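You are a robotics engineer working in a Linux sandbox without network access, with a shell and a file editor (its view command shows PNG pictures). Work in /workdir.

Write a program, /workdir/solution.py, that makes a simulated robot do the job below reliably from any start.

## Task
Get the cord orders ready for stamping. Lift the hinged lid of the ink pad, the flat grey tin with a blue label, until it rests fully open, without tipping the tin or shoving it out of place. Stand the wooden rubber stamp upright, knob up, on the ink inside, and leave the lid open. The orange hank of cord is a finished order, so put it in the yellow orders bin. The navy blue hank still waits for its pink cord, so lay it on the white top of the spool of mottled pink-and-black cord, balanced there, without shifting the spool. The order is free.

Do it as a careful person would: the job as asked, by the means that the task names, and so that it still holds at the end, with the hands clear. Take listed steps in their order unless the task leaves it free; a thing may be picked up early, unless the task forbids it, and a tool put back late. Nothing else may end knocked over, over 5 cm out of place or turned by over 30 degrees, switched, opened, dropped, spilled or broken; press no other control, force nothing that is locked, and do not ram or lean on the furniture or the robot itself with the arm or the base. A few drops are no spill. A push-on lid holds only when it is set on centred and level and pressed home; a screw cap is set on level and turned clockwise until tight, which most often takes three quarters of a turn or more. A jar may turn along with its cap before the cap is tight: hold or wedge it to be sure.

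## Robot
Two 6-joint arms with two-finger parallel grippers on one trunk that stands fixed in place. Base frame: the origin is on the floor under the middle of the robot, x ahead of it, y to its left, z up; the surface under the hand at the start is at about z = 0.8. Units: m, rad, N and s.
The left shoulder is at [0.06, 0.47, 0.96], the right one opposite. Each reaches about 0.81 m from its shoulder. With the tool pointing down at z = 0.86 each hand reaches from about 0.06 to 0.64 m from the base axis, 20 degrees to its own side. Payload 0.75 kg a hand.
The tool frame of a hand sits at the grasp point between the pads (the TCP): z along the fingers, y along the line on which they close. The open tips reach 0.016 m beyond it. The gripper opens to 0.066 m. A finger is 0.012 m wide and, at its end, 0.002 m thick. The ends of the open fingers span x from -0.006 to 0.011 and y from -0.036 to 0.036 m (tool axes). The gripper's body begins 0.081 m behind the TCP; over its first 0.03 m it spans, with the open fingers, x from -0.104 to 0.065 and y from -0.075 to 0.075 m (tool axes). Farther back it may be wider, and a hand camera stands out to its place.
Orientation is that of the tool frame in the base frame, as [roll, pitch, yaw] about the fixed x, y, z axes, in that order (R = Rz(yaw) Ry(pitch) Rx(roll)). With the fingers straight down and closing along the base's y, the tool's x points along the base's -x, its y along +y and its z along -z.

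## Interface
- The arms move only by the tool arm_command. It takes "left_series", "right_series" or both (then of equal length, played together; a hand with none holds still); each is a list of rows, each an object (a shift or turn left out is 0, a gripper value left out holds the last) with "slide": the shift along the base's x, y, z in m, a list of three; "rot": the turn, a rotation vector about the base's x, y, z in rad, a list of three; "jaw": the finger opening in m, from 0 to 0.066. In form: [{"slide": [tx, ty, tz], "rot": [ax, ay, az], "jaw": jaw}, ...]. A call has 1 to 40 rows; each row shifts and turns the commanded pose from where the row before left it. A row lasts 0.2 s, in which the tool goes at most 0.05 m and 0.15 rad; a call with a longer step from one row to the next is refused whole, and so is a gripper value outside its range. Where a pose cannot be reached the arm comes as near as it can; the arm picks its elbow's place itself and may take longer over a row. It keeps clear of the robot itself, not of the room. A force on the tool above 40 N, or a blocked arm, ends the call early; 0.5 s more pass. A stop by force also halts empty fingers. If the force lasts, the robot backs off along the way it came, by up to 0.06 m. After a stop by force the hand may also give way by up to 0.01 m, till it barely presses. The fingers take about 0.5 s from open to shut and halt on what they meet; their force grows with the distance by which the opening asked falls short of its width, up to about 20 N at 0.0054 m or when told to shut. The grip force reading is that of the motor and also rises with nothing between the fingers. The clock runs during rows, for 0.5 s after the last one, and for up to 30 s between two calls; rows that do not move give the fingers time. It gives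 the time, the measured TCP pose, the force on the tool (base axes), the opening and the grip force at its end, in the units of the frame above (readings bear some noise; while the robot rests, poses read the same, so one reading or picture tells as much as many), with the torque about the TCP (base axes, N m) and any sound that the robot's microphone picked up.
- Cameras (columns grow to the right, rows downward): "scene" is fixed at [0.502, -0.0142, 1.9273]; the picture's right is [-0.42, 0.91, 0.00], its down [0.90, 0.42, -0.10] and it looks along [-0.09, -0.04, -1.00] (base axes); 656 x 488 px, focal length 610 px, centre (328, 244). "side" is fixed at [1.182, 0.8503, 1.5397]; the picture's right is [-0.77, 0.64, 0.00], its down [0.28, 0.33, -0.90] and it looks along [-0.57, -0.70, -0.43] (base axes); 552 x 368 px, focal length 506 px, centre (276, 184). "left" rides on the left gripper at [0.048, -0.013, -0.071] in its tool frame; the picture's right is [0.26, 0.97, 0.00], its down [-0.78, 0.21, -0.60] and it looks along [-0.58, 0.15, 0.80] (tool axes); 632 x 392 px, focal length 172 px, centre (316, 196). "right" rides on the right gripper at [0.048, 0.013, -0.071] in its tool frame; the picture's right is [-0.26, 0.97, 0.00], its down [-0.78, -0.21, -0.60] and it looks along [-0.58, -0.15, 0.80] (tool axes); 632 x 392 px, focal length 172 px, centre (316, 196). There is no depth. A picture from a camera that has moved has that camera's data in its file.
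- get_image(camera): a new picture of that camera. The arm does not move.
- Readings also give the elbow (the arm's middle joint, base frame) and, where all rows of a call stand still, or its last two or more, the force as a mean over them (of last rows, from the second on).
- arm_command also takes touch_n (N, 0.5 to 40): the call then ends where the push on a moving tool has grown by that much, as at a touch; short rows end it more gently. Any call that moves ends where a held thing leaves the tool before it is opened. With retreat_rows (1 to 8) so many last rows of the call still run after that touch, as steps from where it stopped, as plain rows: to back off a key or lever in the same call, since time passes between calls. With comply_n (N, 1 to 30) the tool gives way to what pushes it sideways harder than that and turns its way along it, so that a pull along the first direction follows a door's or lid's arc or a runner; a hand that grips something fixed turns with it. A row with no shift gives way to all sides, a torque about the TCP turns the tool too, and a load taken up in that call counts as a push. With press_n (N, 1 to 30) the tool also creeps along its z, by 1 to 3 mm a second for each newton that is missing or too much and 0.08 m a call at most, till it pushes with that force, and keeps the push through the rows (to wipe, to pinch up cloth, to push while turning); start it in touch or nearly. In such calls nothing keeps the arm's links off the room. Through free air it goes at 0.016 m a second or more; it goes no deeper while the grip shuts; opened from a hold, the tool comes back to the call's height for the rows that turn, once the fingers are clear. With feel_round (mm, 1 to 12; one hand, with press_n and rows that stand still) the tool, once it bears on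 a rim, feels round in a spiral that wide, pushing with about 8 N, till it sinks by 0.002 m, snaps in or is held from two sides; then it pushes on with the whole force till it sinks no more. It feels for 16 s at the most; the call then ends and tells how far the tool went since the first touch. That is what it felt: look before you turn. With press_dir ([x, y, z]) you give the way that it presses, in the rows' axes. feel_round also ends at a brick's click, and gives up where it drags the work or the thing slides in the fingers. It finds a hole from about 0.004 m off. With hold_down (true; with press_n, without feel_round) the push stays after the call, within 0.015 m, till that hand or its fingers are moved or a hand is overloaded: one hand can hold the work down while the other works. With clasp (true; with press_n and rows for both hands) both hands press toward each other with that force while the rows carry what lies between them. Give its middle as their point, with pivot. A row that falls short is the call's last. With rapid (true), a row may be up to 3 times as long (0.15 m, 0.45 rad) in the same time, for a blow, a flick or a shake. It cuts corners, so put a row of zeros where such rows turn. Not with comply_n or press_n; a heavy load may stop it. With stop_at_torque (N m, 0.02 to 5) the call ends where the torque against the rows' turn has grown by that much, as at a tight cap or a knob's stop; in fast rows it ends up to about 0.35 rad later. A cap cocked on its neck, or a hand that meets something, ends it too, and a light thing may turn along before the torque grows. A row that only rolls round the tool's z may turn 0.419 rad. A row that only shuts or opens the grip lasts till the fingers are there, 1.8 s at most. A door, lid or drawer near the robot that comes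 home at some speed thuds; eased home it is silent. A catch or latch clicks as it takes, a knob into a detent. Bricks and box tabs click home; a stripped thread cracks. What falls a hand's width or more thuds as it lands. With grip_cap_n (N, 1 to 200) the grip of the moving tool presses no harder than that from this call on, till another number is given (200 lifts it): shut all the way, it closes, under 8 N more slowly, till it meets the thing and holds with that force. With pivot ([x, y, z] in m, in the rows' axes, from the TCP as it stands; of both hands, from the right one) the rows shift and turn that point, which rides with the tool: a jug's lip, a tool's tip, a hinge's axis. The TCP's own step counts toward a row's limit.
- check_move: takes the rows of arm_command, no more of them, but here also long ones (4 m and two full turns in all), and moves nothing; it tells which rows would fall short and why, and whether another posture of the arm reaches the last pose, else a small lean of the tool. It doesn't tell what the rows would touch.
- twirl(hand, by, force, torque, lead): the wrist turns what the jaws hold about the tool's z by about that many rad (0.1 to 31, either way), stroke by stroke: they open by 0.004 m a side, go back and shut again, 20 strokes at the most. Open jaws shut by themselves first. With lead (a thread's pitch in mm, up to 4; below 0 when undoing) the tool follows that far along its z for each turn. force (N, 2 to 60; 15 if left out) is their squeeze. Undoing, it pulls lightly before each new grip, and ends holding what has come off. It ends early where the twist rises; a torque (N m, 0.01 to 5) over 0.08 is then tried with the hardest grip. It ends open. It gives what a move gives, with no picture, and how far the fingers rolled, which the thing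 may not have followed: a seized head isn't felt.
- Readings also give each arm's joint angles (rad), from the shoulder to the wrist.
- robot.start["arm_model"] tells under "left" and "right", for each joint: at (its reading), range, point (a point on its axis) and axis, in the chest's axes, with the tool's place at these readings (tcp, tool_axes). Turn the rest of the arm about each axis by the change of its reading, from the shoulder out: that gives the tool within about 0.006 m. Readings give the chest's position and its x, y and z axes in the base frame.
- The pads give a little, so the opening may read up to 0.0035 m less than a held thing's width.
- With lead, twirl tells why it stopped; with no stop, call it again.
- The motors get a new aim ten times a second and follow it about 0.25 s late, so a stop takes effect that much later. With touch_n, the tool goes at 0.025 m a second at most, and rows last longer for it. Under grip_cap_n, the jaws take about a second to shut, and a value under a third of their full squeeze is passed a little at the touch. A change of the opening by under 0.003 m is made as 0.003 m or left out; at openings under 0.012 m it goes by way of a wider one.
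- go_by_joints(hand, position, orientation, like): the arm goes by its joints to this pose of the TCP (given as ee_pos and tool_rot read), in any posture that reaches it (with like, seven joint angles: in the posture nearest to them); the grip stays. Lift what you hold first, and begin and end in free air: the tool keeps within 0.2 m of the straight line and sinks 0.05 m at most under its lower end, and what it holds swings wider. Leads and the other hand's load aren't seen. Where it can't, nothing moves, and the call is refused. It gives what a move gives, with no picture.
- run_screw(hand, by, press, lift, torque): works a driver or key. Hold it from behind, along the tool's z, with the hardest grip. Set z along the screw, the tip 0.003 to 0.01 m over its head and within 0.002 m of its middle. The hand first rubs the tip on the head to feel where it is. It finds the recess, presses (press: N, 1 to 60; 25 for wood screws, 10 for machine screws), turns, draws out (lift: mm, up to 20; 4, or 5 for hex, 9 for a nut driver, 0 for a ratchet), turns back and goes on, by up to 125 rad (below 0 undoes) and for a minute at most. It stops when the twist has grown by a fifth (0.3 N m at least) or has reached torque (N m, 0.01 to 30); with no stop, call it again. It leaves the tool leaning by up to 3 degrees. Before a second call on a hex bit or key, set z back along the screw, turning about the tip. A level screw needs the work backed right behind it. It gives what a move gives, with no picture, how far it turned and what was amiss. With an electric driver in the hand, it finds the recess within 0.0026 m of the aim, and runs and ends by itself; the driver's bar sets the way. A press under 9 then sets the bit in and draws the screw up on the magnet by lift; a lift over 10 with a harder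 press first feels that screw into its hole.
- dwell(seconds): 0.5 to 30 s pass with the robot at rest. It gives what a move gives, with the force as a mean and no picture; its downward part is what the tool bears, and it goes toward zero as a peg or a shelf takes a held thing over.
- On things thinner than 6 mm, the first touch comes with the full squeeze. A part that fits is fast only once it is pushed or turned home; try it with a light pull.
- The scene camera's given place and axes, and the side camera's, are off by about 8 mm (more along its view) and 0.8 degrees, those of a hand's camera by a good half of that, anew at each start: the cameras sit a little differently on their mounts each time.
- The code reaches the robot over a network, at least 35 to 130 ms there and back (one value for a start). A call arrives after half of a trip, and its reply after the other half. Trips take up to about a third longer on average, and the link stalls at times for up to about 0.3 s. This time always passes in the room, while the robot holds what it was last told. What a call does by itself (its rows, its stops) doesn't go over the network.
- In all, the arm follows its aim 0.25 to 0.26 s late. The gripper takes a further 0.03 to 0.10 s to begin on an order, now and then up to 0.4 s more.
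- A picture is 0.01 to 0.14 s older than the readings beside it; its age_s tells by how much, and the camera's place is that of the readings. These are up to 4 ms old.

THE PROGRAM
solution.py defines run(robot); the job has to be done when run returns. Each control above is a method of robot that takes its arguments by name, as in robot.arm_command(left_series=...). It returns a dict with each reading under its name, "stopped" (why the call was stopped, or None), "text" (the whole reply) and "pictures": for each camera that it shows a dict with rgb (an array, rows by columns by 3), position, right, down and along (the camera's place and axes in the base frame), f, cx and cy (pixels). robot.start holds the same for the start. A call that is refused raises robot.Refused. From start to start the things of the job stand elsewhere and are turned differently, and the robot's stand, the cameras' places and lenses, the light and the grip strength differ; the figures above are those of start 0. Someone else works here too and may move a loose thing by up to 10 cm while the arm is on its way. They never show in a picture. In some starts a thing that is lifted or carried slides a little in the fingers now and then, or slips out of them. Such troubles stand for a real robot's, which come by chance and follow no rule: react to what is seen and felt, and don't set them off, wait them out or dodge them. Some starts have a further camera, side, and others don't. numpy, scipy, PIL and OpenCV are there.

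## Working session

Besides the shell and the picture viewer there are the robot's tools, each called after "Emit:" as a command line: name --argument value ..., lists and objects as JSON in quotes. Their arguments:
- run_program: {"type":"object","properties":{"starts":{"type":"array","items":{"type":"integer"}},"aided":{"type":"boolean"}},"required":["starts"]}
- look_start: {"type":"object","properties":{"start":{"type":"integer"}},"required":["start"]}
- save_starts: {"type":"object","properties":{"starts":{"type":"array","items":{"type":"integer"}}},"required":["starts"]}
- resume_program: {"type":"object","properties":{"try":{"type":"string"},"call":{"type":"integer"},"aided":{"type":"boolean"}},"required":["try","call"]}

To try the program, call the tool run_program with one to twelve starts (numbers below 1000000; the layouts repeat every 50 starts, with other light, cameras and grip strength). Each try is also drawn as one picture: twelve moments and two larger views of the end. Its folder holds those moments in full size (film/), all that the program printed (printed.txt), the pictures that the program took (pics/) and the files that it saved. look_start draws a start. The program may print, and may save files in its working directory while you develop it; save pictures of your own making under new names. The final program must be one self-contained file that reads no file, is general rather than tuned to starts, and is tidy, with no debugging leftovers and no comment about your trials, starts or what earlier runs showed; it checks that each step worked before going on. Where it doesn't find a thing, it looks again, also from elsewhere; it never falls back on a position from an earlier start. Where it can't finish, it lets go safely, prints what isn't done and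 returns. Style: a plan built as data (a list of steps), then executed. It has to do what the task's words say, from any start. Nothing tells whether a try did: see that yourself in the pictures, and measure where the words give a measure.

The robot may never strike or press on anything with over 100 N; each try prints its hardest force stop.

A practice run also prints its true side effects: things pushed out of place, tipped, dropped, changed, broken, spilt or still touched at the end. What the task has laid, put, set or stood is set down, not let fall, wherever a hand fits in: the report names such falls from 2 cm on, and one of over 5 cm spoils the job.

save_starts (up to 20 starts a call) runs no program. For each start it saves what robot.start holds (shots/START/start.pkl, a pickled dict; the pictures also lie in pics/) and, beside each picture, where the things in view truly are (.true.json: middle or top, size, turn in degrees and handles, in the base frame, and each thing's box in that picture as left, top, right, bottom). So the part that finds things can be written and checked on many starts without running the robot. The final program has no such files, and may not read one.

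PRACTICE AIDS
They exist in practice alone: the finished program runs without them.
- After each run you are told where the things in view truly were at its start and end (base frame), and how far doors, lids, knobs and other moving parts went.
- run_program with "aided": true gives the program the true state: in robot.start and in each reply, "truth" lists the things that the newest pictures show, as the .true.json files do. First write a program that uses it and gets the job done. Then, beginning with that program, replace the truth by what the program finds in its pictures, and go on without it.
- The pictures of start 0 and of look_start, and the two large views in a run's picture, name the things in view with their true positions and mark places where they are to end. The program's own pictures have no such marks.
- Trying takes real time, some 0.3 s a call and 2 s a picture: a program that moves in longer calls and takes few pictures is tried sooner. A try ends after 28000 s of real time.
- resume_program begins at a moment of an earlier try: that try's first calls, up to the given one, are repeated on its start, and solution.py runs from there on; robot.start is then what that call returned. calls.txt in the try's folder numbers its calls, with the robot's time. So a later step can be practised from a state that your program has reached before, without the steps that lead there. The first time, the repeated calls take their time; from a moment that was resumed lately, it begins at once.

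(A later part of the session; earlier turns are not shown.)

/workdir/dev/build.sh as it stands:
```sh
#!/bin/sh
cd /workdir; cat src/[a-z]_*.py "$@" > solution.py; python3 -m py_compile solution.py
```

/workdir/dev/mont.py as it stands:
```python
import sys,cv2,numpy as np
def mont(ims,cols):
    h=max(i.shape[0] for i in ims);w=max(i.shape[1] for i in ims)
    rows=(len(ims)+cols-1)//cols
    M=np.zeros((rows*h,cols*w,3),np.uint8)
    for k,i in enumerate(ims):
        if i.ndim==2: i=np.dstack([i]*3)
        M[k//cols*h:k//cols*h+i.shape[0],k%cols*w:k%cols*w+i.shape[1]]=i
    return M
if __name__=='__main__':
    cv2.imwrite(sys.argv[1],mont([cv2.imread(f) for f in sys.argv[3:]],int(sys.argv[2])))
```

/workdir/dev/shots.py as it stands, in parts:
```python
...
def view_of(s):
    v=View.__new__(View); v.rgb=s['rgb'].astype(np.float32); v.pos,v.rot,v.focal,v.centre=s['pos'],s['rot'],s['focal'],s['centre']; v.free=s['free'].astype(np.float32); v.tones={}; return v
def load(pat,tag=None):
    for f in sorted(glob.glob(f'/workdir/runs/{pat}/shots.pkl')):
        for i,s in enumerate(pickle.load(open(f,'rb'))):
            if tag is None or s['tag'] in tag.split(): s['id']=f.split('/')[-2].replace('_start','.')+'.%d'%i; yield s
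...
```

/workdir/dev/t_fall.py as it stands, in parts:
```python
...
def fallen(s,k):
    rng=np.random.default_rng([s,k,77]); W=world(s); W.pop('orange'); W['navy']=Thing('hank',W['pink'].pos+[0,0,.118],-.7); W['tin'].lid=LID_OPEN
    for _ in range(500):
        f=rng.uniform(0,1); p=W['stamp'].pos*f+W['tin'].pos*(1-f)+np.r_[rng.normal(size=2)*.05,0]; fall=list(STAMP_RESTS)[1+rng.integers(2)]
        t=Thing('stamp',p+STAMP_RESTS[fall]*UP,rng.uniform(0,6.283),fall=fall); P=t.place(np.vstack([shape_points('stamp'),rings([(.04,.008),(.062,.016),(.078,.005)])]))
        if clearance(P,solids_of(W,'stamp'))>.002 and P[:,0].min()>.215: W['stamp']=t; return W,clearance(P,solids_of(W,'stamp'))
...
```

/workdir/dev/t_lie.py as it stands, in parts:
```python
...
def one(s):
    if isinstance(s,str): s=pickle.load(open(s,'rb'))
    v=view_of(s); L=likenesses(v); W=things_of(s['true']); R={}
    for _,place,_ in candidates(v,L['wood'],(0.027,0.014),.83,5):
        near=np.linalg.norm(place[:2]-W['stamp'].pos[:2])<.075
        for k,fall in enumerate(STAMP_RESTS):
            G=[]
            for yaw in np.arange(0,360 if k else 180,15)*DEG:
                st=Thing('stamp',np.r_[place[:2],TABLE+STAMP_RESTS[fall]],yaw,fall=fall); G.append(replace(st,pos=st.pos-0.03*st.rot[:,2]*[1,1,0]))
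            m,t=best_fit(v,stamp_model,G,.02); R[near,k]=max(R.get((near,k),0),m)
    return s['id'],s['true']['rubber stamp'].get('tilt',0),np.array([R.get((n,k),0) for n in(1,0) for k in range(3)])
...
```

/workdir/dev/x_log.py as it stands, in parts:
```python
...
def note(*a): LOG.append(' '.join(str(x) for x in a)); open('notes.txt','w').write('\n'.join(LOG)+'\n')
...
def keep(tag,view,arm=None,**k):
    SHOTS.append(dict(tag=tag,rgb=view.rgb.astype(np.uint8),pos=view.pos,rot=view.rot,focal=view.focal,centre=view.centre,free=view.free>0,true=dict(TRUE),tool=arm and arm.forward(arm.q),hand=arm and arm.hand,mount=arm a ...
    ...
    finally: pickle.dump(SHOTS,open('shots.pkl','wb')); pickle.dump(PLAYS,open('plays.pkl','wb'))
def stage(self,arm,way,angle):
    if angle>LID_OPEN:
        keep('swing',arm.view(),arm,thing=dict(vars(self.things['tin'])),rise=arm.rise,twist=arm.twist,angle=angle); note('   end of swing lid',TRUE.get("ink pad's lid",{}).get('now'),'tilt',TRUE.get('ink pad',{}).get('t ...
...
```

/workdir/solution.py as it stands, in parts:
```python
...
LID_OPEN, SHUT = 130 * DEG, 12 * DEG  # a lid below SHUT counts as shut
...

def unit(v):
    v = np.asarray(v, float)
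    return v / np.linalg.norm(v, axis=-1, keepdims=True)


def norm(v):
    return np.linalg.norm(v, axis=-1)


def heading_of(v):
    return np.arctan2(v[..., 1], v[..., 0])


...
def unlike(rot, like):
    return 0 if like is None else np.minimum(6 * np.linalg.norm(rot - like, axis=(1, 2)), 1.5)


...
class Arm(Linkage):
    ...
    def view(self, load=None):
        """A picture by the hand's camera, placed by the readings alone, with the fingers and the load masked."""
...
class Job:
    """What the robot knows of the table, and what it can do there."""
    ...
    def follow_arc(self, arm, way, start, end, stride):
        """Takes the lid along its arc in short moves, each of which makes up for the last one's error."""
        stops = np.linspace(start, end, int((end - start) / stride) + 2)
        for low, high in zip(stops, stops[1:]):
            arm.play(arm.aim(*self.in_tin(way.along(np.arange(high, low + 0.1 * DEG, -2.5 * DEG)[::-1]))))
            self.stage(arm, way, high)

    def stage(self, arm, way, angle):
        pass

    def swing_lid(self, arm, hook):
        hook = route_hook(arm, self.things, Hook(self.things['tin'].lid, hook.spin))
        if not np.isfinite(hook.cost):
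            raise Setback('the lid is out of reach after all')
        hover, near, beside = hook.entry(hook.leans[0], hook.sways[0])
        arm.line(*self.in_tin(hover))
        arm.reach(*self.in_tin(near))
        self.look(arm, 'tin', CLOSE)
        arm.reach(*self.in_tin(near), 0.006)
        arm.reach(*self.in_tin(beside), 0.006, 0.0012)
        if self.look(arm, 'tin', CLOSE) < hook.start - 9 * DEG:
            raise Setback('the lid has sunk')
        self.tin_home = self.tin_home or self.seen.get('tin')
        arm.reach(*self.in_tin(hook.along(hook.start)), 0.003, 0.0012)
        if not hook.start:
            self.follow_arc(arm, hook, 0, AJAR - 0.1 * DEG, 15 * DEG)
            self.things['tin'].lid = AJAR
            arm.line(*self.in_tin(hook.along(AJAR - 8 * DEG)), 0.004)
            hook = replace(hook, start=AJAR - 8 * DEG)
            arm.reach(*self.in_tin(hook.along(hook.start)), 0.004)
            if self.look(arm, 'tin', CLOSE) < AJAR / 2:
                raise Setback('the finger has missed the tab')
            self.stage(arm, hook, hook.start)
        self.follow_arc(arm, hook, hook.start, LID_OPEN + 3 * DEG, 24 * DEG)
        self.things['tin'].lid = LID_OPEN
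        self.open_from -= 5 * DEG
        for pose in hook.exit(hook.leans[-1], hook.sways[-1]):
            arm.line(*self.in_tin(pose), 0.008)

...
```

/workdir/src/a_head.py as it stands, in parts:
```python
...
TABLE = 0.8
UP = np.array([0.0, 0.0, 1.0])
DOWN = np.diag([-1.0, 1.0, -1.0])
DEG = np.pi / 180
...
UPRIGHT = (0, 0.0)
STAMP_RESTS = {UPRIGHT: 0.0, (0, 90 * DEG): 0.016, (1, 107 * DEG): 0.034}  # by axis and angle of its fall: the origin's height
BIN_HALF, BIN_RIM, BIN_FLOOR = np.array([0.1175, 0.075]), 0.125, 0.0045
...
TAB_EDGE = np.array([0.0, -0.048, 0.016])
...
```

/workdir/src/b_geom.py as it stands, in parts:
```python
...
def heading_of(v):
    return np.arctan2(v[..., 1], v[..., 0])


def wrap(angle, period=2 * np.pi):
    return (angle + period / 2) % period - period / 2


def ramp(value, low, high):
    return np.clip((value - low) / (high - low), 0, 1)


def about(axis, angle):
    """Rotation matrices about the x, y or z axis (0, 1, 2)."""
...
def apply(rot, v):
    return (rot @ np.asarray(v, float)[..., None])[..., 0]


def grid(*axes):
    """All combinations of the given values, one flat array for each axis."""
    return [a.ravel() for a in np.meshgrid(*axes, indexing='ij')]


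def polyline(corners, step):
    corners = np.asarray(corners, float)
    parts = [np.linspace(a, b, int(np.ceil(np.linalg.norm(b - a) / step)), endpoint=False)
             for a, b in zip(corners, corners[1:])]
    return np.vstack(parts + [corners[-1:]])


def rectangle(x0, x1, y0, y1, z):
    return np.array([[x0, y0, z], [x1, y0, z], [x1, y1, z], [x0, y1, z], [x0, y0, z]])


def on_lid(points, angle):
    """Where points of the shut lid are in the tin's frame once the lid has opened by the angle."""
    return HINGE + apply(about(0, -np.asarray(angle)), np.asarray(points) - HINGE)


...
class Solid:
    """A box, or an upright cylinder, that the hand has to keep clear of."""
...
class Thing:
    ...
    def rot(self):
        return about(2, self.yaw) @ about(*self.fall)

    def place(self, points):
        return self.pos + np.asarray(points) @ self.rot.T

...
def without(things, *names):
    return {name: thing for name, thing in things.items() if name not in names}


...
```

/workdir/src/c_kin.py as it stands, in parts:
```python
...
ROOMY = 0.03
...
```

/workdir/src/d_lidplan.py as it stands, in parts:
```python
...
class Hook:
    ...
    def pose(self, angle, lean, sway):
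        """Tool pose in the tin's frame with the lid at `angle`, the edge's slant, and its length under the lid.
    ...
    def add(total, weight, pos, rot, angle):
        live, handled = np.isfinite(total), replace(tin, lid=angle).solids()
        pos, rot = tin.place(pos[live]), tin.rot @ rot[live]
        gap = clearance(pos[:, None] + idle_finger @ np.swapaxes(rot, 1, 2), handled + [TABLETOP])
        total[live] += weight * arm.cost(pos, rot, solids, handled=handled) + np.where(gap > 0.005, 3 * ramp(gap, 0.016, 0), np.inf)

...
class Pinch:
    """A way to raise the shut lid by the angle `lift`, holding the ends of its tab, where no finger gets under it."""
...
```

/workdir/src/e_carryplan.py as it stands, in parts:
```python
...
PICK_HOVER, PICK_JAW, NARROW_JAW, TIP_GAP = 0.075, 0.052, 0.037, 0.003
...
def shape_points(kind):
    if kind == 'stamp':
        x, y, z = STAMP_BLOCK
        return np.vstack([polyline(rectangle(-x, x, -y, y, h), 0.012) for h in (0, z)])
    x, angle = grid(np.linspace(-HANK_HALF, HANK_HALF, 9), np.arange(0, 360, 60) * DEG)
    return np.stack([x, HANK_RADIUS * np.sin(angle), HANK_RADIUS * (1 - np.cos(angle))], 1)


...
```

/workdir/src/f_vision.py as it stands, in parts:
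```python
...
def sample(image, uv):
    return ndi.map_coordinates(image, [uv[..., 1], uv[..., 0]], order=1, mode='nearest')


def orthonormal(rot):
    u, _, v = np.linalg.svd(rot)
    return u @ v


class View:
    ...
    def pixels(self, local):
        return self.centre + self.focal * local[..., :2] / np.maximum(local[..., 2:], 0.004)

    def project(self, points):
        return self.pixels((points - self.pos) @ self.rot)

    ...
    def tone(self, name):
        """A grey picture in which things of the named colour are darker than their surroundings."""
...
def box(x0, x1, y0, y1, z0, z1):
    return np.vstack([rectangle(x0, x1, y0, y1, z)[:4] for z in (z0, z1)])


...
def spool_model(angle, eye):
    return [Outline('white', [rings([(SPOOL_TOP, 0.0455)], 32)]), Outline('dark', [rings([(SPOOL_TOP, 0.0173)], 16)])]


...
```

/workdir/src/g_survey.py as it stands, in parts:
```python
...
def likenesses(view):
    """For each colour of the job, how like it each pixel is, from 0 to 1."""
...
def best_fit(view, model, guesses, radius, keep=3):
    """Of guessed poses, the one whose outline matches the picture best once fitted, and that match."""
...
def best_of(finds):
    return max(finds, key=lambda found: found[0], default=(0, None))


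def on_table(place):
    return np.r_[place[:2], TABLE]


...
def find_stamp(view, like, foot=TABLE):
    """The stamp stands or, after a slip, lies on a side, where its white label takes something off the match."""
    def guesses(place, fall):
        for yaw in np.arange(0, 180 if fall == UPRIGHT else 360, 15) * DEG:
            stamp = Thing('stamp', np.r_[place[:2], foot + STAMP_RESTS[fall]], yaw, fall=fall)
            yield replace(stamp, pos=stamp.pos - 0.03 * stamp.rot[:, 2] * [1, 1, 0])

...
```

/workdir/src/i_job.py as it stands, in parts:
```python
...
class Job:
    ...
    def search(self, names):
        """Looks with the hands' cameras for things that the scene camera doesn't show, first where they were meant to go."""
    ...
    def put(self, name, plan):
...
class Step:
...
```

View /tmp/v.png

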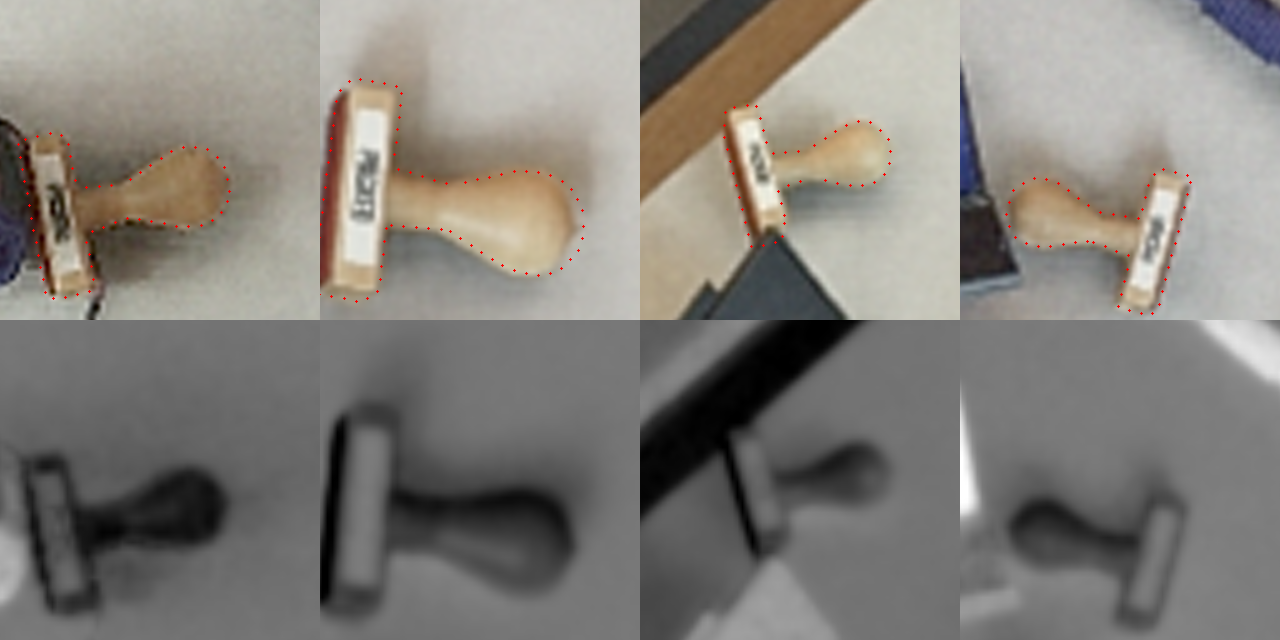

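```bash
cd /workdir; export OMP_NUM_THREADS=1 OPENBLAS_NUM_THREADS=1; sed -i 's/stamp.pos - 0.03 \* stamp.rot/stamp.pos - 0.044 * stamp.rot/' src/g_survey.py; sed -i 's/st.pos-0.03\*/st.pos-0.044*/' dev/t_lie.py; python3 dev/t_lie.py '03[35]*' 3;  python3 dev/t_lie.py '01[89]*' 3; python3 dev/t_lie.py set; cat dev/t_set.py | head -30
```

```text
033.220.34 108 [0.437 0.493 0.431 0.276 0.255 0.247]
033.220.47 108 [0.405 0.549 0.545 0.271 0.249 0.254]
033.221.38 108 [0.569 0.467 0.606 0.381 0.226 0.249]
033.221.45 108 [0.579 0.467 0.593 0.385 0.249 0.254]
033.224.34 123 [0.631 0.322 0.436 0.292 0.24  0.254]
033.224.42 123 [0.628 0.356 0.429 0.289 0.248 0.267]
035.221.27 89 [0.38  0.653 0.4   0.203 0.235 0.234]
035.234.27 94 [0.553 0.79  0.654 0.421 0.383 0.314]
035.234.33 94 [0.578 0.783 0.644 0.425 0.381 0.321]
018.12.17 89 [0.533 0.63  0.519 0.388 0.257 0.306]
018.12.25 89 [0.532 0.625 0.506 0.405 0.27  0.292]
019.12.13 89 [0.468 0.658 0.49  0.365 0.242 0.312]
019.73.16 89 [0.33  0.548 0.483 0.338 0.281 0.341]
[[0.509 0.195 0.24  0.235 0.174 0.214]
 [0.636 0.223 0.287 0.277 0.224 0.256]
 [0.696 0.276 0.345 0.336 0.272 0.319]
 [0.745 0.327 0.428 0.412 0.389 0.396]
 [0.781 0.366 0.511 0.475 0.521 0.751]]
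[[0.404 0.509 0.479 0.392 0.458]
 [0.476 0.594 0.609 0.592 0.586]
 [0.517 0.749 0.708 0.784 1.08 ]]
exec(open('/workdir/dev/shots.py').read())
from multiprocessing import Pool
cv2.setNumThreads(1)
def one(f):
    s=pickle.load(open(f,'rb')); v=view_of(s); like=likenesses(v); W=things_of(s['true']); R={}; t0=time.time()
    for k in sys.argv[1].split():
        if k not in W: continue
        m,t=dict(tin=lambda:find_tin(v,like,W['tin'].yaw if W['tin'].lid>.1 else None),bin=lambda:find_bin(v,like),stamp=lambda:find_stamp(v,like,TABLE+INK_TOP*(W['stamp'].pos[2]>.808)))[k]()
        R[k]=np.r_[m,np.linalg.norm(t.pos[:2]-W[k].pos[:2])*1e3,wrap(t.yaw-W[k].yaw,2*np.pi if k=='tin' else np.pi)/DEG,W[k].lid/DEG,(t.lid-W[k].lid+t.fall[1])/DEG] if t else np.r_[0,999,0,0,0]
    return s['id'],R,time.time()-t0
if __name__=='__main__':
    out=Pool(2).map(one,sorted(glob.glob('/workdir/set/%s.pkl'%(sys.argv[2:] or ['*'])[0]))); G={}; D=set()
    for s,R,dt in out:
        for k,r in R.items():
            if (r[1]>36 or abs(r[2])>(12 if k=='stamp' else 6) or abs(r[4])>6 or r[0]<LEAST_MATCH[k]+.05) and (s.split('.')[1],k,round(r[3],-1)) not in D: D.add((s.split('.')[1],k,round(r[3],-1))); print(s,k,r[0].round(2),r[1:].round(0))
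            G.setdefault(k,[]).append(r)
    for k,a in G.items(): print(k,len(a),np.percentile(np.array(a)[:,0],[0,5,50]).round(2))
    print(np.mean([o[2] for o in out]))
```

```bash
cd /workdir; export OMP_NUM_THREADS=1 OPENBLAS_NUM_THREADS=1; python3 - <<'E'
import sys; sys.path.insert(0,'dev'); from ed import sub
sub('g','''    """The stamp stands or, after a slip, lies on a side, where its white label takes something off the match."""
    def guesses(place, fall):
        for yaw in np.arange(0, 180 if fall == UPRIGHT else 360, 15) * DEG:
            stamp = Thing('stamp', np.r_[place[:2], foot + STAMP_RESTS[fall]], yaw, fall=fall)
            yield replace(stamp, pos=stamp.pos - 0.044 * stamp.rot[:, 2] * [1, 1, 0])
''','''    """The stamp stands or, after a slip, lies on a side; its bare wood is then seen some way up from its foot."""
    def guesses(place, fall, way_up):
        for yaw in np.arange(0, 180 if fall == UPRIGHT else 360, 15) * DEG:
            stamp = Thing('stamp', np.r_[place[:2], foot + STAMP_RESTS[fall]], yaw, fall=fall)
            yield replace(stamp, pos=stamp.pos - way_up * stamp.rot[:, 2] * [1, 1, 0])
''')
sub('g','''        for fall, allowance in zip(STAMP_RESTS, (1, 1.12, 1)):
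            match, stamp = best_fit(view, stamp_model, guesses(place, fall), 0.02)
            finds.append((0.7 * allowance * match + 0.3 * colour, stamp))
''','''        for fall, way_up in zip(STAMP_RESTS, (0, 0.046, 0.026)):
            match, stamp = best_fit(view, stamp_model, guesses(place, fall, way_up), 0.02)
            finds.append((0.7 * match + 0.3 * colour, stamp))
''')
E
sed -i 's/st.pos-0.044\*/st.pos-(0,.046,.026)[k]*/' dev/t_lie.py; python3 dev/t_lie.py '03[35]*' 2;  python3 dev/t_lie.py '01[89]*' 2; python3 - <<'E'
exec(open('/workdir/dev/shots.py').read())
for s in [s for p in ('01[89]*','03[35]*') for s in load(p,'scene') if s['true'].get('rubber stamp',{}).get('tilt',0)>20][::3]:
    v=view_of(s); m,t=find_stamp(v,likenesses(v)); print(s['id'],s['true']['rubber stamp']['tilt'],round(m,2),round(t.fall[1]/DEG))
E
```

```text
033.220.34 108 [0.437 0.493 0.578 0.276 0.255 0.288]
033.220.40 108 [0.428 0.522 0.569 0.267 0.238 0.292]
033.220.54 108 [0.384 0.554 0.52  0.274 0.236 0.292]
033.221.38 108 [0.569 0.467 0.712 0.381 0.253 0.294]
033.221.42 108 [0.581 0.469 0.707 0.382 0.24  0.307]
033.221.48 108 [0.573 0.464 0.708 0.371 0.249 0.308]
033.224.34 123 [0.631 0.371 0.545 0.292 0.245 0.289]
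033.224.39 123 [0.607 0.348 0.477 0.289 0.242 0.283]
033.224.45 123 [0.606 0.362 0.585 0.289 0.25  0.275]
035.221.27 89 [0.38  0.653 0.39  0.203 0.246 0.291]
035.232.29 89 [0.302 0.626 0.564 0.304 0.27  0.338]
035.234.29 94 [0.565 0.781 0.498 0.422 0.361 0.376]
035.234.33 94 [0.578 0.783 0.51  0.425 0.379 0.375]
035.234.37 94 [0.553 0.788 0.505 0.413 0.394 0.368]
018.12.17 89 [0.533 0.63  0.495 0.388 0.258 0.312]
018.12.23 89 [0.523 0.637 0.508 0.392 0.263 0.307]
018.12.28 89 [0.527 0.623 0.49  0.405 0.252 0.321]
019.12.13 89 [0.468 0.658 0.49  0.365 0.24  0.317]
019.73.14 89 [0.303 0.673 0.475 0.42  0.371 0.554]
018.12.17 89 0.66 90
018.12.25 89 0.65 90
019.12.13 89 0.64 90
019.73.16 89 0.56 90
033.220.40 108 0.61 107
033.220.57 108 0.6 90
033.221.42 108 0.67 107
033.221.51 108 0.68 107
033.224.39 123 0.63 0
033.224.49 123 0.63 0
035.232.29 89 0.61 90
035.234.31 94 0.7 90
035.234.37 94 0.69 90
```

```bash
cd /workdir; grep -H "end of swing" runs/0[123]*/notes.txt | grep -v None.tilt | awk '{print $1,$(NF-2),$NF}' | sed 's/runs.//; s/.notes.txt://; s/_start/./' | tr '\n' ';'
```

```text
017.21 130.0 2;017.22 130.0 4;017.23 3.8 0;017.23 2.4 0;017.23 130.0 1;017.24 130.0 1;017.25 130.0 5;017.28 130.0 1;017.29 130.0 1;017.30 130.0 3;018.12 130.0 4;018.17 130.0 1;018.23 130.0 2;018.23 130.0 2;018.9 130.0 3;019.12 130.0 8;019.3 130.0 2;019.31 130.0 1;019.73 130.0 0;033.220 130.0 4;033.221 130.0 1;033.224 130.0 5;033.225 130.0 5;034.220 130.0 2;034.221 130.0 3;034.228 130.0 4;034.229 130.0 2;034.231 130.0 5;034.232 130.0 2;035.221 130.0 4;035.228 129.7 0;035.229 130.0 1;035.231 130.0 0;035.232 130.0 2;035.234 130.0 5;
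```

```bash
cd /workdir; python3 - <<'E'
import sys,re,glob; sys.path.insert(0,'dev'); from ed import sub
sub('i','''            self.stage(arm, way, high)

    def stage(self, arm, way, angle):
        pass
''','')
sub('i','''            self.stage(arm, hook, hook.start)
''','')
s=open('dev/x_log.py').read(); i=s.index('def stage(')
open('dev/x_log.py','w').write(s[:i]+'''_arc=Job.follow_arc
def follow_arc(self,arm,way,start,end,stride):
    _arc(self,arm,way,start,end,stride)
    if end>LID_OPEN and TRUE:
        keep('swing',arm.view(),arm,thing=dict(vars(self.things['tin'])),rise=arm.rise,twist=arm.twist,angle=end); note('   end of swing lid',TRUE.get("ink pad's lid",{}).get('now'),'tilt',TRUE.get('ink pad',{}).get('tilt'))
Job.follow_arc=follow_arc
''')
sub('b','''def unit(v):
    v = np.asarray(v, float)
    return v / np.linalg.norm(v, axis=-1, keepdims=True)


def norm(v):
    return np.linalg.norm(v, axis=-1)
''','''def norm(v):
    return np.linalg.norm(v, axis=-1)


def unit(v):
    return np.asarray(v, float) / norm(v)[..., None]
''')
for f in glob.glob('src/*.py'):
    s=open(f).read(); out=[]
    for l in s.split('\n'):
        if 'return np.linalg.norm(v, axis=-1)' not in l and 'axis=(1, 2)' not in l and 'np.linalg.norm' in l:
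            l=l.replace('np.linalg.norm','norm'); l=re.sub(r', axis=-?1\)',')',l)
        out.append(l)
    open(f,'w').write('\n'.join(out))
E
grep -n "arctan2" src/*.py | cut -c1-170; python3 -m pyflakes --version; python3 -m pycodestyle --version; python3 -m black --version; sh dev/build.sh; python3 - <<'E'
import ast,collections,re
src=open('/workdir/solution.py').read(); t=ast.parse(src)
words=collections.Counter(re.findall(r'[A-Za-z_]\w*',src))
for n in ast.walk(t):
    if isinstance(n,(ast.FunctionDef,ast.ClassDef)) and words[n.name]<2: print('unused def',n.name)
    if isinstance(n,ast.Name) and isinstance(n.ctx,ast.Store) and words[n.id]<2: print('unused name',n.id)
    if isinstance(n,ast.FunctionDef):
        loads={m.id for m in ast.walk(n) if isinstance(m,ast.Name) and isinstance(m.ctx,ast.Load)}
        for m in ast.walk(n):
            if isinstance(m,ast.Name) and isinstance(m.ctx,ast.Store) and m.id not in loads and m.id!='_': print('unused local',n.name,m.id)
        for a in n.args.args:
            if a.arg not in loads and a.arg!='self': print('unused arg',n.name,a.arg)
E
awk 'length>120{n++} END{print n" long lines"}' solution.py
```

```text
src/b_geom.py:12:    return np.arctan2(v[..., 1], v[..., 0])
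src/c_kin.py:65:        waist, out = np.arctan2(w[..., 1], w[..., 0]), np.hypot(w[..., 0], w[..., 1])
src/c_kin.py:68:        lift = np.arctan2(out, w[..., 2]) - np.arctan2(self.FORE * np.sin(bend), self.UPPER + self.FORE * np.cos(bend))
src/c_kin.py:71:                         self.sign * np.arctan2(m[..., 1, 2], m[..., 0, 2]), np.arccos(np.clip(m[..., 2, 2], -1, 1)),
src/c_kin.py:72:                         self.sign * np.arctan2(m[..., 2, 1], -m[..., 2, 0])], -1)
src/d_lidplan.py:42:        slant = np.arctan2(-edge[..., 1], edge[..., 2])
src/g_survey.py:165:    angle, height = grid(np.arctan2(toward[1], toward[0]) + np.linspace(-0.7, 0.7, 25), np.linspace(0.02, 0.07, 25))
src/i_job.py:76:        rot = about(2, np.arctan2(ahead[1], ahead[0])) @ about(1, -slant) @ DOWN
src/i_job.py:225:        self.things[name] = Thing(self.things[name].kind, put.pos - rot @ plan.grasp.pos, np.arctan2(rot[1, 0], rot[0, 0]))
unused arg places_over_bin grasp
unused arg places_on_spool grasp
unused arg places_on_ink grasp
unused arg stamp_model angle
unused arg stamp_model eye
unused arg bin_model angle
unused arg bin_model eye
unused arg spool_model angle
unused arg spool_model eye
unused arg finger_model angle
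unused arg finger_model eye
unused local candidates free
unused def run
unused def __getitem__
47 long lines
python3.13: No module named pyflakes
python3.13: No module named pycodestyle
python3.13: No module named black
```

```bash
cd /workdir; awk 'length>120{print FILENAME":"FNR": "$0}' src/*.py | sed 's/^src.//; s/_[a-z]*.py//'; grep -n "mean" src/f_vision.py | head
```

```text
a:28: STAMP_RESTS = {UPRIGHT: 0.0, (0, 90 * DEG): 0.016, (1, 107 * DEG): 0.034}  # by axis and angle of its fall: the origin's height
c:14: BASE_PLATE = Solid(np.array([-0.1, 0, TABLE]), np.eye(3), (0.285, 0.7, 0.025))  # with the gap that the arm keeps from it
c:94:         strain = 2 * ramp(spare, 0.45, 0) ** 2 + 2 * ramp(spare, 0.3, 0) ** 2 + np.where(spare > 0.05, 0, self.past_margin)
c:120:             cost[part] += 6 * (1 - room / ROOMY) ** 3 + np.select([room > 0.004, room > 0.001], [0, self.past_margin], np.inf)
d:23:         """The leading edge of the finger's end: its tip, its direction, and the height of the tip over the lowest corner."""
d:45:         point = on_lid(TAB_EDGE, angle) - depth[..., None] * apply(about(0, slant - np.maximum(slope - np.pi / 2, 0)), UP)
d:63:         return self.pose(angle, np.interp(angle, self.angles, self.leans), np.interp(angle, self.angles, self.sways))[:2]
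d:78:         total[live] += weight * arm.cost(pos, rot, solids, handled=handled) + np.where(gap > 0.005, 3 * ramp(gap, 0.016, 0), np.inf)
d:104:     return replace(hook, cost=total.min() + abs(wrap(hook.spin, np.pi)), angles=angles, leans=lean[way], sways=sway[way])
d:125:         outline = polyline([[-0.0141, 0, -0.02], [-0.0016, 0, 0.016], [0.0078, 0, 0.016], [0.0134, 0, -0.01]], 0.001) @ rot.T
d:139:     pinches = [Pinch(*np.array(angles) * DEG, lift) for angles in itertools.product(np.arange(-45, 46, 7.5), (0, -10, 10), (-90, 90))]
d:150:         return min(((way.cost, arm, way) for arm in arms for way in [planner(arm, things, angle)]), key=lambda found: found[0])
e:23:     sides, shifts = (range(-20, 21, 10), range(-16, 17, 16)) if jaw == PICK_JAW else (range(-30, 31, 10), range(-48, 49, 16))
e:24:     spin, tilt, side, shift = grid([0, np.pi], np.arange(-50, 51, 10) * DEG, np.array(sides) * DEG, np.array(shifts) / 1000)
e:34:     """Tool poses in the stamp's frame: round the thickest part of its knob, with the very tips if it has fallen over."""
e:55:     yaw, x, y, roll, pitch = grid(np.add.outer([0, 180], [0, -15, 15]).ravel() * DEG, [0, -0.02, 0.02, -0.036, 0.036], [0, -0.01, 0.01, -0.02, 0.02],
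e:61:     hand = pos[:, None] + (grasp.pos + hand[(hand[:, 2] < -0.03) & (hand[:, 2] > -0.1)] @ grasp.rot.T) @ np.swapaxes(rot, 1, 2)
e:64:     cost = np.where(gap + dip < 0.046, 2.5 * ((gap + dip) / 0.02) ** 2 + 60 * gap + 10 * np.abs(x) + np.abs(roll), np.inf)
e:70:     yaw, x, y, z, roll, pitch = grid(np.arange(0, 360, 15) * DEG, [0, -0.036, 0.036], [0, -0.03, 0.03], np.arange(0.045, 0.14, 0.015),
e:73:     inside = (np.abs(pos[:, None] + shape_points('hank') @ np.swapaxes(rot, 1, 2))[..., :2] < BIN_HALF - 0.012).all((1, 2))
e:188:     """The best dozen pairs of an arm and a spot of the table, clear of other things, at which it takes a thing with ease."""
e:192:     stops = [(abs(norm(spot - taker.shoulder) - 0.5) / 3 + norm(spot - things[name].pos) / 8 - min(room, 0.13), taker, spot)
e:198:     """A carry to a free spot of the table from which an arm can take the thing on to its goal, as things stand `later`."""
f:89:     return steps[k + 1] + np.clip(0.25 * (before - after) / np.minimum(before - 2 * peak + after, -1e-6), -0.5, 0.5), peak
f:114:                 found.append((self.view.tone(outline.tone), points, (mix @ np.vstack(opened.parts) - points) / 0.001, normals))
f:133:         """Robust fit to the nearest edges: the state, the share of the outline that matches, and its length in sight."""
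f:145:                 return ((self.view.pixels((points + (trial[6] - angle) * rates - eye) @ axes) - uv) * normals).sum(1) - offset
f:202:     side = np.vstack([rectangle(-x, x, y - 0.006, y, z)[:4] for x, y, z in ((0.1163, 0.0742, BIN_RIM), (0.11, 0.0711, 0))])
f:223:     end = [[0.0134, 0.013, -0.009], [-0.0141, 0.0033, -0.019]] if root else [[0.009, 0, 0.017], [-0.003, 0, 0.017], [0.009, 0.004, 0.017]]
f:225:                            [0.02, 0.044, -0.062], [-0.024, 0.044, -0.062], [-0.026, 0.003, -0.09], [0.018, 0.003, -0.07]])
f:231:     """How well the open fingertips are matched, and from that where the hand's camera really sits in the tool's frame."""
f:238:     _, state = max((fit.search(np.r_[0, 0, z, 0, 0, 0, 0], 0.0105, 0.0015, 2.5, 120) for z in np.arange(-0.012, 0.0121, 0.002)),
g:30:     return dict(table=table, orange=ramp(yellow + 0.4 * overexposed, 0.6, 1.0) * ramp(red + 0.35 * overexposed, 0.25, 0.52) * strands,
g:48:         plan, free = (cv2.warpPerspective(image.astype(np.float32), to_pixels, (size, size), flags=cv2.WARP_INVERSE_MAP + 1)
g:95:     spots = [spot for colour, half, count in (('ink', (0.035, 0.014), 2), ('ink', (0.05, 0.03), 1), ('black', (0.053, 0.035), 1))
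g:115:     return best_of(((match + sample(like[name], view.project(hank.place(spine))).mean()) / 2, hank) for match, hank in fits)
g:136:     fits = [best_fit(view, lambda *at: spool_model(*at)[1:], [Thing('spool', on_table(place))], 0.006) for _, place, _ in holes]
g:153:         ink = cv2.convexHull(view.project(tin.place(box(-0.05, 0.05, -0.032, 0.032, 0.013, 0.02))).round().astype(np.int32))
i:31:         self.tin_home = None  # where the tin stood, by the scene camera, from a touch until it is seen to be there still
i:81:         """Looks with the hands' cameras for things that the scene camera doesn't show, first where they were meant to go."""
i:98:         spread = np.array([0.6 * radius, 0.6 * radius, 0.007, 0.045, 0.045, 0.06, lid_doubt or (0.08 if thing.lid else 0.005)])
i:126:             names = sorted((name for name in self.spools if name not in scores), key=lambda name: self.spools[name].pos[0])
i:144:             self.things = {**{name: replace(spool, pos=spool.pos + offset) for name, spool in self.spools.items()}, **self.things}
i:156:         """Takes a thing to the first of the goals that can be reached, if need be by way of a free spot of the table."""
i:225:         self.things[name] = Thing(self.things[name].kind, put.pos - rot @ plan.grasp.pos, np.arctan2(rot[1, 0], rot[0, 0]))
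i:372:         """A glint on the lid's rim can take degrees off the reading, so each push to its stop lowers the bar a little."""
i:403: SPOOL_KNOWN = Step('the spool of pink-and-black cord is picked out', lambda job: 'pink' in job.spools, Job.pick_out_spool, tries=3)
132:    def refine(self, state, mean, spread, reaches):
152:                state = state - spread * np.linalg.solve(hessian, slope.T @ (weight * error) + (state - mean) / spread)
156:    def settle(self, state, mean, spread, radius):
161:        return max((self.refine(start, mean, spread, (16, 12, 8, 5, 3, 2, 2)) for start in starts),
162:                   key=lambda fit: self.search(fit[0], 0, 1, 1.5)[0] - 0.005 * (((fit[0] - mean) / spread) ** 2).sum())
```

```bash
cd /workdir; export OMP_NUM_THREADS=1 OPENBLAS_NUM_THREADS=1; rm -rf /tmp/src_pre_tidy; cp -r src /tmp/src_pre_tidy; cat > /tmp/tidy.py <<'E'
import sys,glob; sys.path.insert(0,'/workdir/dev')
F={f.split('/')[-1][0]:f for f in glob.glob('/workdir/src/*.py')}
L={k:open(f).read().split('\n') for k,f in F.items()}
def R(k,n,new,count=1):
    L[k][n-1]=new.strip('\n')
    for i in range(1,count): L[k][n-1+i]=None
R('a',28,'''
# The ways in which the stamp can rest, by the axis and angle of its fall, and the height of its origin in each.
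STAMP_RESTS = {UPRIGHT: 0.0, (0, 90 * DEG): 0.016, (1, 107 * DEG): 0.034}''')
R('c',14,'''
BASE_PLATE = Solid(np.array([-0.1, 0, TABLE]), np.eye(3), (0.285, 0.7, 0.025))  # with the gap that the arm keeps''')
R('c',65,"        waist, out = heading_of(w), norm(w[..., :2])")
R('c',94,'''
        strain = 2 * ramp(spare, 0.45, 0) ** 2 + 2 * ramp(spare, 0.3, 0) ** 2
        strain = strain + np.where(spare > 0.05, 0, self.past_margin)''')
R('c',120,'''
            tight = np.select([room > 0.004, room > 0.001], [0, self.past_margin], np.inf)
            cost[part] += 6 * (1 - room / ROOMY) ** 3 + tight''')
R('d',23,'''        """The leading edge of the finger's end: its tip, its direction, and the tip's height over the lowest corner."""''')
R('d',45,'''
        along_edge = apply(about(0, slant - np.maximum(slope - np.pi / 2, 0)), UP)
        point = on_lid(TAB_EDGE, angle) - depth[..., None] * along_edge''')
R('d',63,'''
        lean, sway = (np.interp(angle, self.angles, values) for values in (self.leans, self.sways))
        return self.pose(angle, lean, sway)[:2]''')
R('d',78,'''
        crowding = np.where(gap > 0.005, 3 * ramp(gap, 0.016, 0), np.inf)
        total[live] += weight * arm.cost(pos, rot, solids, handled=handled) + crowding''')
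R('d',104,'''
    cost = total.min() + abs(wrap(hook.spin, np.pi))
    return replace(hook, cost=cost, angles=angles, leans=lean[way], sways=sway[way])''')
R('d',125,'''
        corners = [[-0.0141, 0, -0.02], [-0.0016, 0, 0.016], [0.0078, 0, 0.016], [0.0134, 0, -0.01]]
        outline = polyline(corners, 0.001) @ rot.T''')
R('d',139,'''
    attitudes = itertools.product(np.arange(-45, 46, 7.5), (0, -10, 10), (-90, 90))
    pinches = [Pinch(*np.radians(angles), lift) for angles in attitudes]''')
R('d',150,'''
        arm, way = min(((arm, planner(arm, things, angle)) for arm in arms), key=lambda found: found[1].cost)
        return way.cost, arm, way''')
R('e',23,'''
    sides = np.arange(-20, 21, 10) if jaw == PICK_JAW else np.arange(-30, 31, 10)
    shifts = np.arange(-16, 17, 16) if jaw == PICK_JAW else np.arange(-48, 49, 16)
    spin, tilt, side, shift = grid([0, np.pi], np.arange(-50, 51, 10) * DEG, sides * DEG, shifts / 1000)''',2)
R('e',34,'''    """Tool poses in the stamp's frame: round the thickest part of its knob, with the very tips if it has fallen."""''')
R('e',55,'''
    yaw, x, y, roll, pitch = grid(np.add.outer([0, 180], [0, -15, 15]).ravel() * DEG,
                                  [0, -0.02, 0.02, -0.036, 0.036], [0, -0.01, 0.01, -0.02, 0.02],''')
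R('e',61,'''
    hand = grasp.pos + hand[(hand[:, 2] < -0.03) & (hand[:, 2] > -0.1)] @ grasp.rot.T
    hand = pos[:, None] + hand @ np.swapaxes(rot, 1, 2)''')
R('e',64,'''
    cost = 2.5 * ((gap + dip) / 0.02) ** 2 + 60 * gap + 10 * np.abs(x) + np.abs(roll)
    cost[gap + dip >= 0.046] = np.inf''')
R('e',70,'''
    yaw, x, y, z, roll, pitch = grid(np.arange(0, 360, 15) * DEG, [0, -0.036, 0.036], [0, -0.03, 0.03],
                                     np.arange(0.045, 0.14, 0.015), np.radians([0, -25, 25]), np.radians([0, -15, 15]))''',2)
R('e',73,'''
    hank = pos[:, None] + shape_points('hank') @ np.swapaxes(rot, 1, 2)
    inside = (np.abs(hank[..., :2]) < BIN_HALF - 0.012).all((1, 2))''')
R('e',188,'''    """The best dozen pairs of an arm and a clear spot of the table at which that arm takes a thing with ease."""''')
R('e',192,'''
    stops = [(abs(norm(spot - arm.shoulder) - 0.5) / 3 + norm(spot - things[name].pos) / 8 - min(room, 0.13), arm, spot)
             for arm in takers for spot, room in zip(spots, free) if room > 0.075]''',2)
R('e',198,'''    """A carry to a free spot from which an arm can take the thing on to its goal, as things stand `later`."""''')
R('f',89,'''
    between = np.clip(0.25 * (before - after) / np.minimum(before - 2 * peak + after, -1e-6), -0.5, 0.5)
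    return steps[k + 1] + between, peak''')
R('f',114,'''
                rates = (mix @ np.vstack(opened.parts) - points) / 0.001
                found.append((self.view.tone(outline.tone), points, rates, normals))''')
R('f',133,'''        """Robust fit to the nearest edges: the state, the outline's share that matches, and its length in sight."""''')
R('f',145,'''
                moved = self.view.pixels((points + (trial[6] - angle) * rates - eye) @ axes) - uv
                return (moved * normals).sum(1) - offset''')
R('f',202,'''
    edges = (0.1163, 0.0742, BIN_RIM), (0.11, 0.0711, 0)
    side = np.vstack([rectangle(-x, x, y - 0.006, y, z)[:4] for x, y, z in edges])''')
R('f',223,'''
    """Convex hulls of the two fingers, whole or only their root."""
    tip = [[0.009, 0, 0.017], [-0.003, 0, 0.017], [0.009, 0.004, 0.017]]
    waist = [[0.0134, 0.013, -0.009], [-0.0141, 0.0033, -0.019]]
    back = [[-0.024, 0.005, -0.045], [0.02, 0.005, -0.045], [0.019, 0.036, -0.038], [0.02, 0.044, -0.05],
            [0.02, 0.044, -0.062], [-0.024, 0.044, -0.062], [-0.026, 0.003, -0.09], [0.018, 0.003, -0.07]]
    body = np.array((waist if root else tip) + back) + [0, jaw / 2, 0]''',4)
R('f',231,'''    """How well the open fingertips are matched, and from that where the camera really sits in the tool's frame."""''')
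R('f',238,'''
    depths = np.arange(-0.012, 0.0121, 0.002)
    _, state = best_of(fit.search(np.r_[0, 0, z, 0, 0, 0, 0], 0.0105, 0.0015, 2.5, 120) for z in depths)''',2)
R('g',30,'''
    orange = ramp(yellow + 0.4 * overexposed, 0.6, 1.0) * ramp(red + 0.35 * overexposed, 0.25, 0.52)
    return dict(table=table,
                orange=orange * strands,''')
R('g',48,'''
        plan = cv2.warpPerspective((likeness * view.free).astype(np.float32), to_pixels, (size, size),
                                   flags=cv2.WARP_INVERSE_MAP + cv2.INTER_LINEAR)''',2)
R('g',95,'''
    patches = ('ink', (0.035, 0.014), 2), ('ink', (0.05, 0.03), 1), ('black', (0.053, 0.035), 1)
    spots = [spot for colour, half, count in patches''')
R('g',115,'''
    return best_of(((match + sample(like[name], view.project(hank.place(spine))).mean()) / 2, hank)
                   for match, hank in fits)''')
R('g',136,'''
    fits = [best_fit(view, lambda *at: spool_model(*at)[1:], [Thing('spool', on_table(place))], 0.006)
            for _, place, _ in holes]''')
R('g',153,'''
        corners = view.project(tin.place(box(-0.05, 0.05, -0.032, 0.032, 0.013, 0.02)))
        ink = cv2.convexHull(corners.round().astype(np.int32))''')
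R('g',165,"    angle, height = grid(heading_of(toward) + np.linspace(-0.7, 0.7, 25), np.linspace(0.02, 0.07, 25))")
R('i',31,"        self.tin_home = None  # where the tin stood when it was touched, until it is seen to be there still")
R('i',76,"        rot = about(2, heading_of(ahead)) @ about(1, -slant) @ DOWN")
R('i',81,'''        """Looks with the hands' cameras for things that the scene camera doesn't show, first at their goal."""''')
R('i',98,'''
        lid_doubt = lid_doubt or (0.08 if thing.lid else 0.005)
        spread = np.array([0.6 * radius, 0.6 * radius, 0.007, 0.045, 0.045, 0.06, lid_doubt])''')
R('i',126,"            names = sorted(without(self.spools, *scores), key=lambda name: self.spools[name].pos[0])")
R('i',144,'''
            for name, spool in self.spools.items():
                self.things.setdefault(name, replace(spool, pos=spool.pos + offset))''')
R('i',156,'''        """Takes a thing to the first of the goals that can be reached, if need be by way of a free spot."""''')
R('i',225,"        self.things[name] = Thing(self.things[name].kind, put.pos - rot @ plan.grasp.pos, heading_of(rot[:, 0]))")
R('i',372,'''        """A glint on the rim can take degrees off the lid's reading, so each push to its stop lowers the bar a bit."""''')
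R('i',403,'''
SPOOL_KNOWN = Step('the spool of pink-and-black cord is picked out', lambda job: 'pink' in job.spools,
                   Job.pick_out_spool, tries=3)''')
for k,f in F.items(): open(f,'w').write('\n'.join(l for l in L[k] if l is not None))
E
python3 /tmp/tidy.py; python3 - <<'E'
import sys; sys.path.insert(0,'/workdir/dev'); from ed import sub
t='''def best_of(finds):
    return max(finds, key=lambda found: found[0], default=(0, None))


'''
sub('g',t,''); sub('f','def orthonormal(rot):',t+'def orthonormal(rot):')
sub('d','''    for length in (0.022, 0.036):''','''    for length in (0.022, 0.036):''')
E
sh dev/build.sh; awk 'length>120{print FILENAME":"FNR": "$0}' src/*.py; diff -r /tmp/src_pre_tidy src | grep -c '^[<>]'; python3 dev/t_plan.py > /tmp/new2.txt; diff <(sed 's/ [0-9]*s$//' /tmp/new_plan.txt) <(sed 's/ [0-9]*s$//' /tmp/new2.txt) && echo same plans
```

```text
150
same plans
```

```bash
cd /workdir; diff -r /tmp/src_pre_tidy src | grep '^<' | awk 'length<=122' | cut -c1-130; cat dev/t_survey.py | head -30
```

```text
<         waist, out = np.arctan2(w[..., 1], w[..., 0]), np.hypot(w[..., 0], w[..., 1])
<                                      np.array([0, -25, 25]) * DEG, np.array([0, -15, 15]) * DEG)
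<              for taker in takers for spot, room in zip(spots, free) if room > 0.075]
<     body = np.array(end + [[-0.024, 0.005, -0.045], [0.02, 0.005, -0.045], [0.019, 0.036, -0.038], [0.02, 0.044, -0.05],
<     body += [0, jaw / 2, 0]
<                    key=lambda found: found[0])
<                       for image in (likeness * view.free, view.free))
< def best_of(finds):
<     return max(finds, key=lambda found: found[0], default=(0, None))
< 
< 
<     angle, height = grid(np.arctan2(toward[1], toward[0]) + np.linspace(-0.7, 0.7, 25), np.linspace(0.02, 0.07, 25))
<         rot = about(2, np.arctan2(ahead[1], ahead[0])) @ about(1, -slant) @ DOWN
exec(open('/workdir/dev/shots.py').read())
from multiprocessing import Pool
def one(s):
    v=View(T.start(s)['pictures']['scene']); t=T.truths(s); t0=time.time(); L=likenesses(v)
    F=dict(tin=find_tin(v,L),bin=find_bin(v,L),orange=find_hank(v,L,'orange'),navy=find_hank(v,L,'navy'),stamp=find_stamp(v,L)); S=find_spools(v,L); R={}
    for k in('pink','white'):
        if k in t: F[k]=min([f for f in S if f[1]],key=lambda f:np.linalg.norm(f[1].pos[:2]-t[k]['centre'][:2]))
    for k,(q,f) in F.items():
        if k in t: R[k]=np.r_[q,(f.pos[:2]-t[k]['centre'][:2])*1e3,0 if f.kind=='spool' else wrap(f.yaw-np.radians(t[k]['yaw']+90*(k=='bin')),2*np.pi if k=='tin' else np.pi)/DEG,f.lid/DEG] if f else np.r_[0,999,999,0,0]
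    m=np.median([r[1:3] for r in R.values()],0)
    for r in R.values(): r[1:3]-=m
    fake=[round(float(q),2) for q,f in S if f and all(f is not F.get(k,(0,0))[1] for k in('pink','white')) and not(f.pos[0]>.58 and f.pos[1]>.1 and q>.9)]
    return s,R,m,fake,time.time()-t0
if __name__=='__main__':
    out=Pool(2).map(one,list(map(int,sys.argv[1:])) or list(range(35))+list(range(50,85))); G={}
    for s,R,m,fake,dt in out:
        for k,r in R.items():
            if np.hypot(*r[1:3])>9 or abs(r[3])>6 or r[4]: print(s,k,r.round(1),r[0].round(2))
            else: G.setdefault(k,[]).append(r)
    for k,a in G.items(): a=np.array(a); print(k,len(a),'q',np.percentile(a[:,0],[0,5,50]).round(2),'mean',a.mean(0)[1:4].round(1),'sd',a.std(0)[1:4].round(1))
    print('fake holes',sorted(sum([o[3] for o in out],[]))[-8:])
    print('offset',np.abs([o[2] for o in out]).max(0),'time',np.mean([o[4] for o in out]))
```

```bash
cd /workdir && sh dev/build.sh && wc solution.py && python3 -c "import ast;ast.parse(open('solution.py').read())" && grep -n "open(\|savez\|imwrite\|pickle\|start [0-9]\|truth" solution.py | head -20
```

```text
 1774 10759 87027 solution.py
1698:    def lid_is_open(self):
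1712:        if self.lid_is_open() or 'stamp' not in self.things or 'tin' not in self.things:
```

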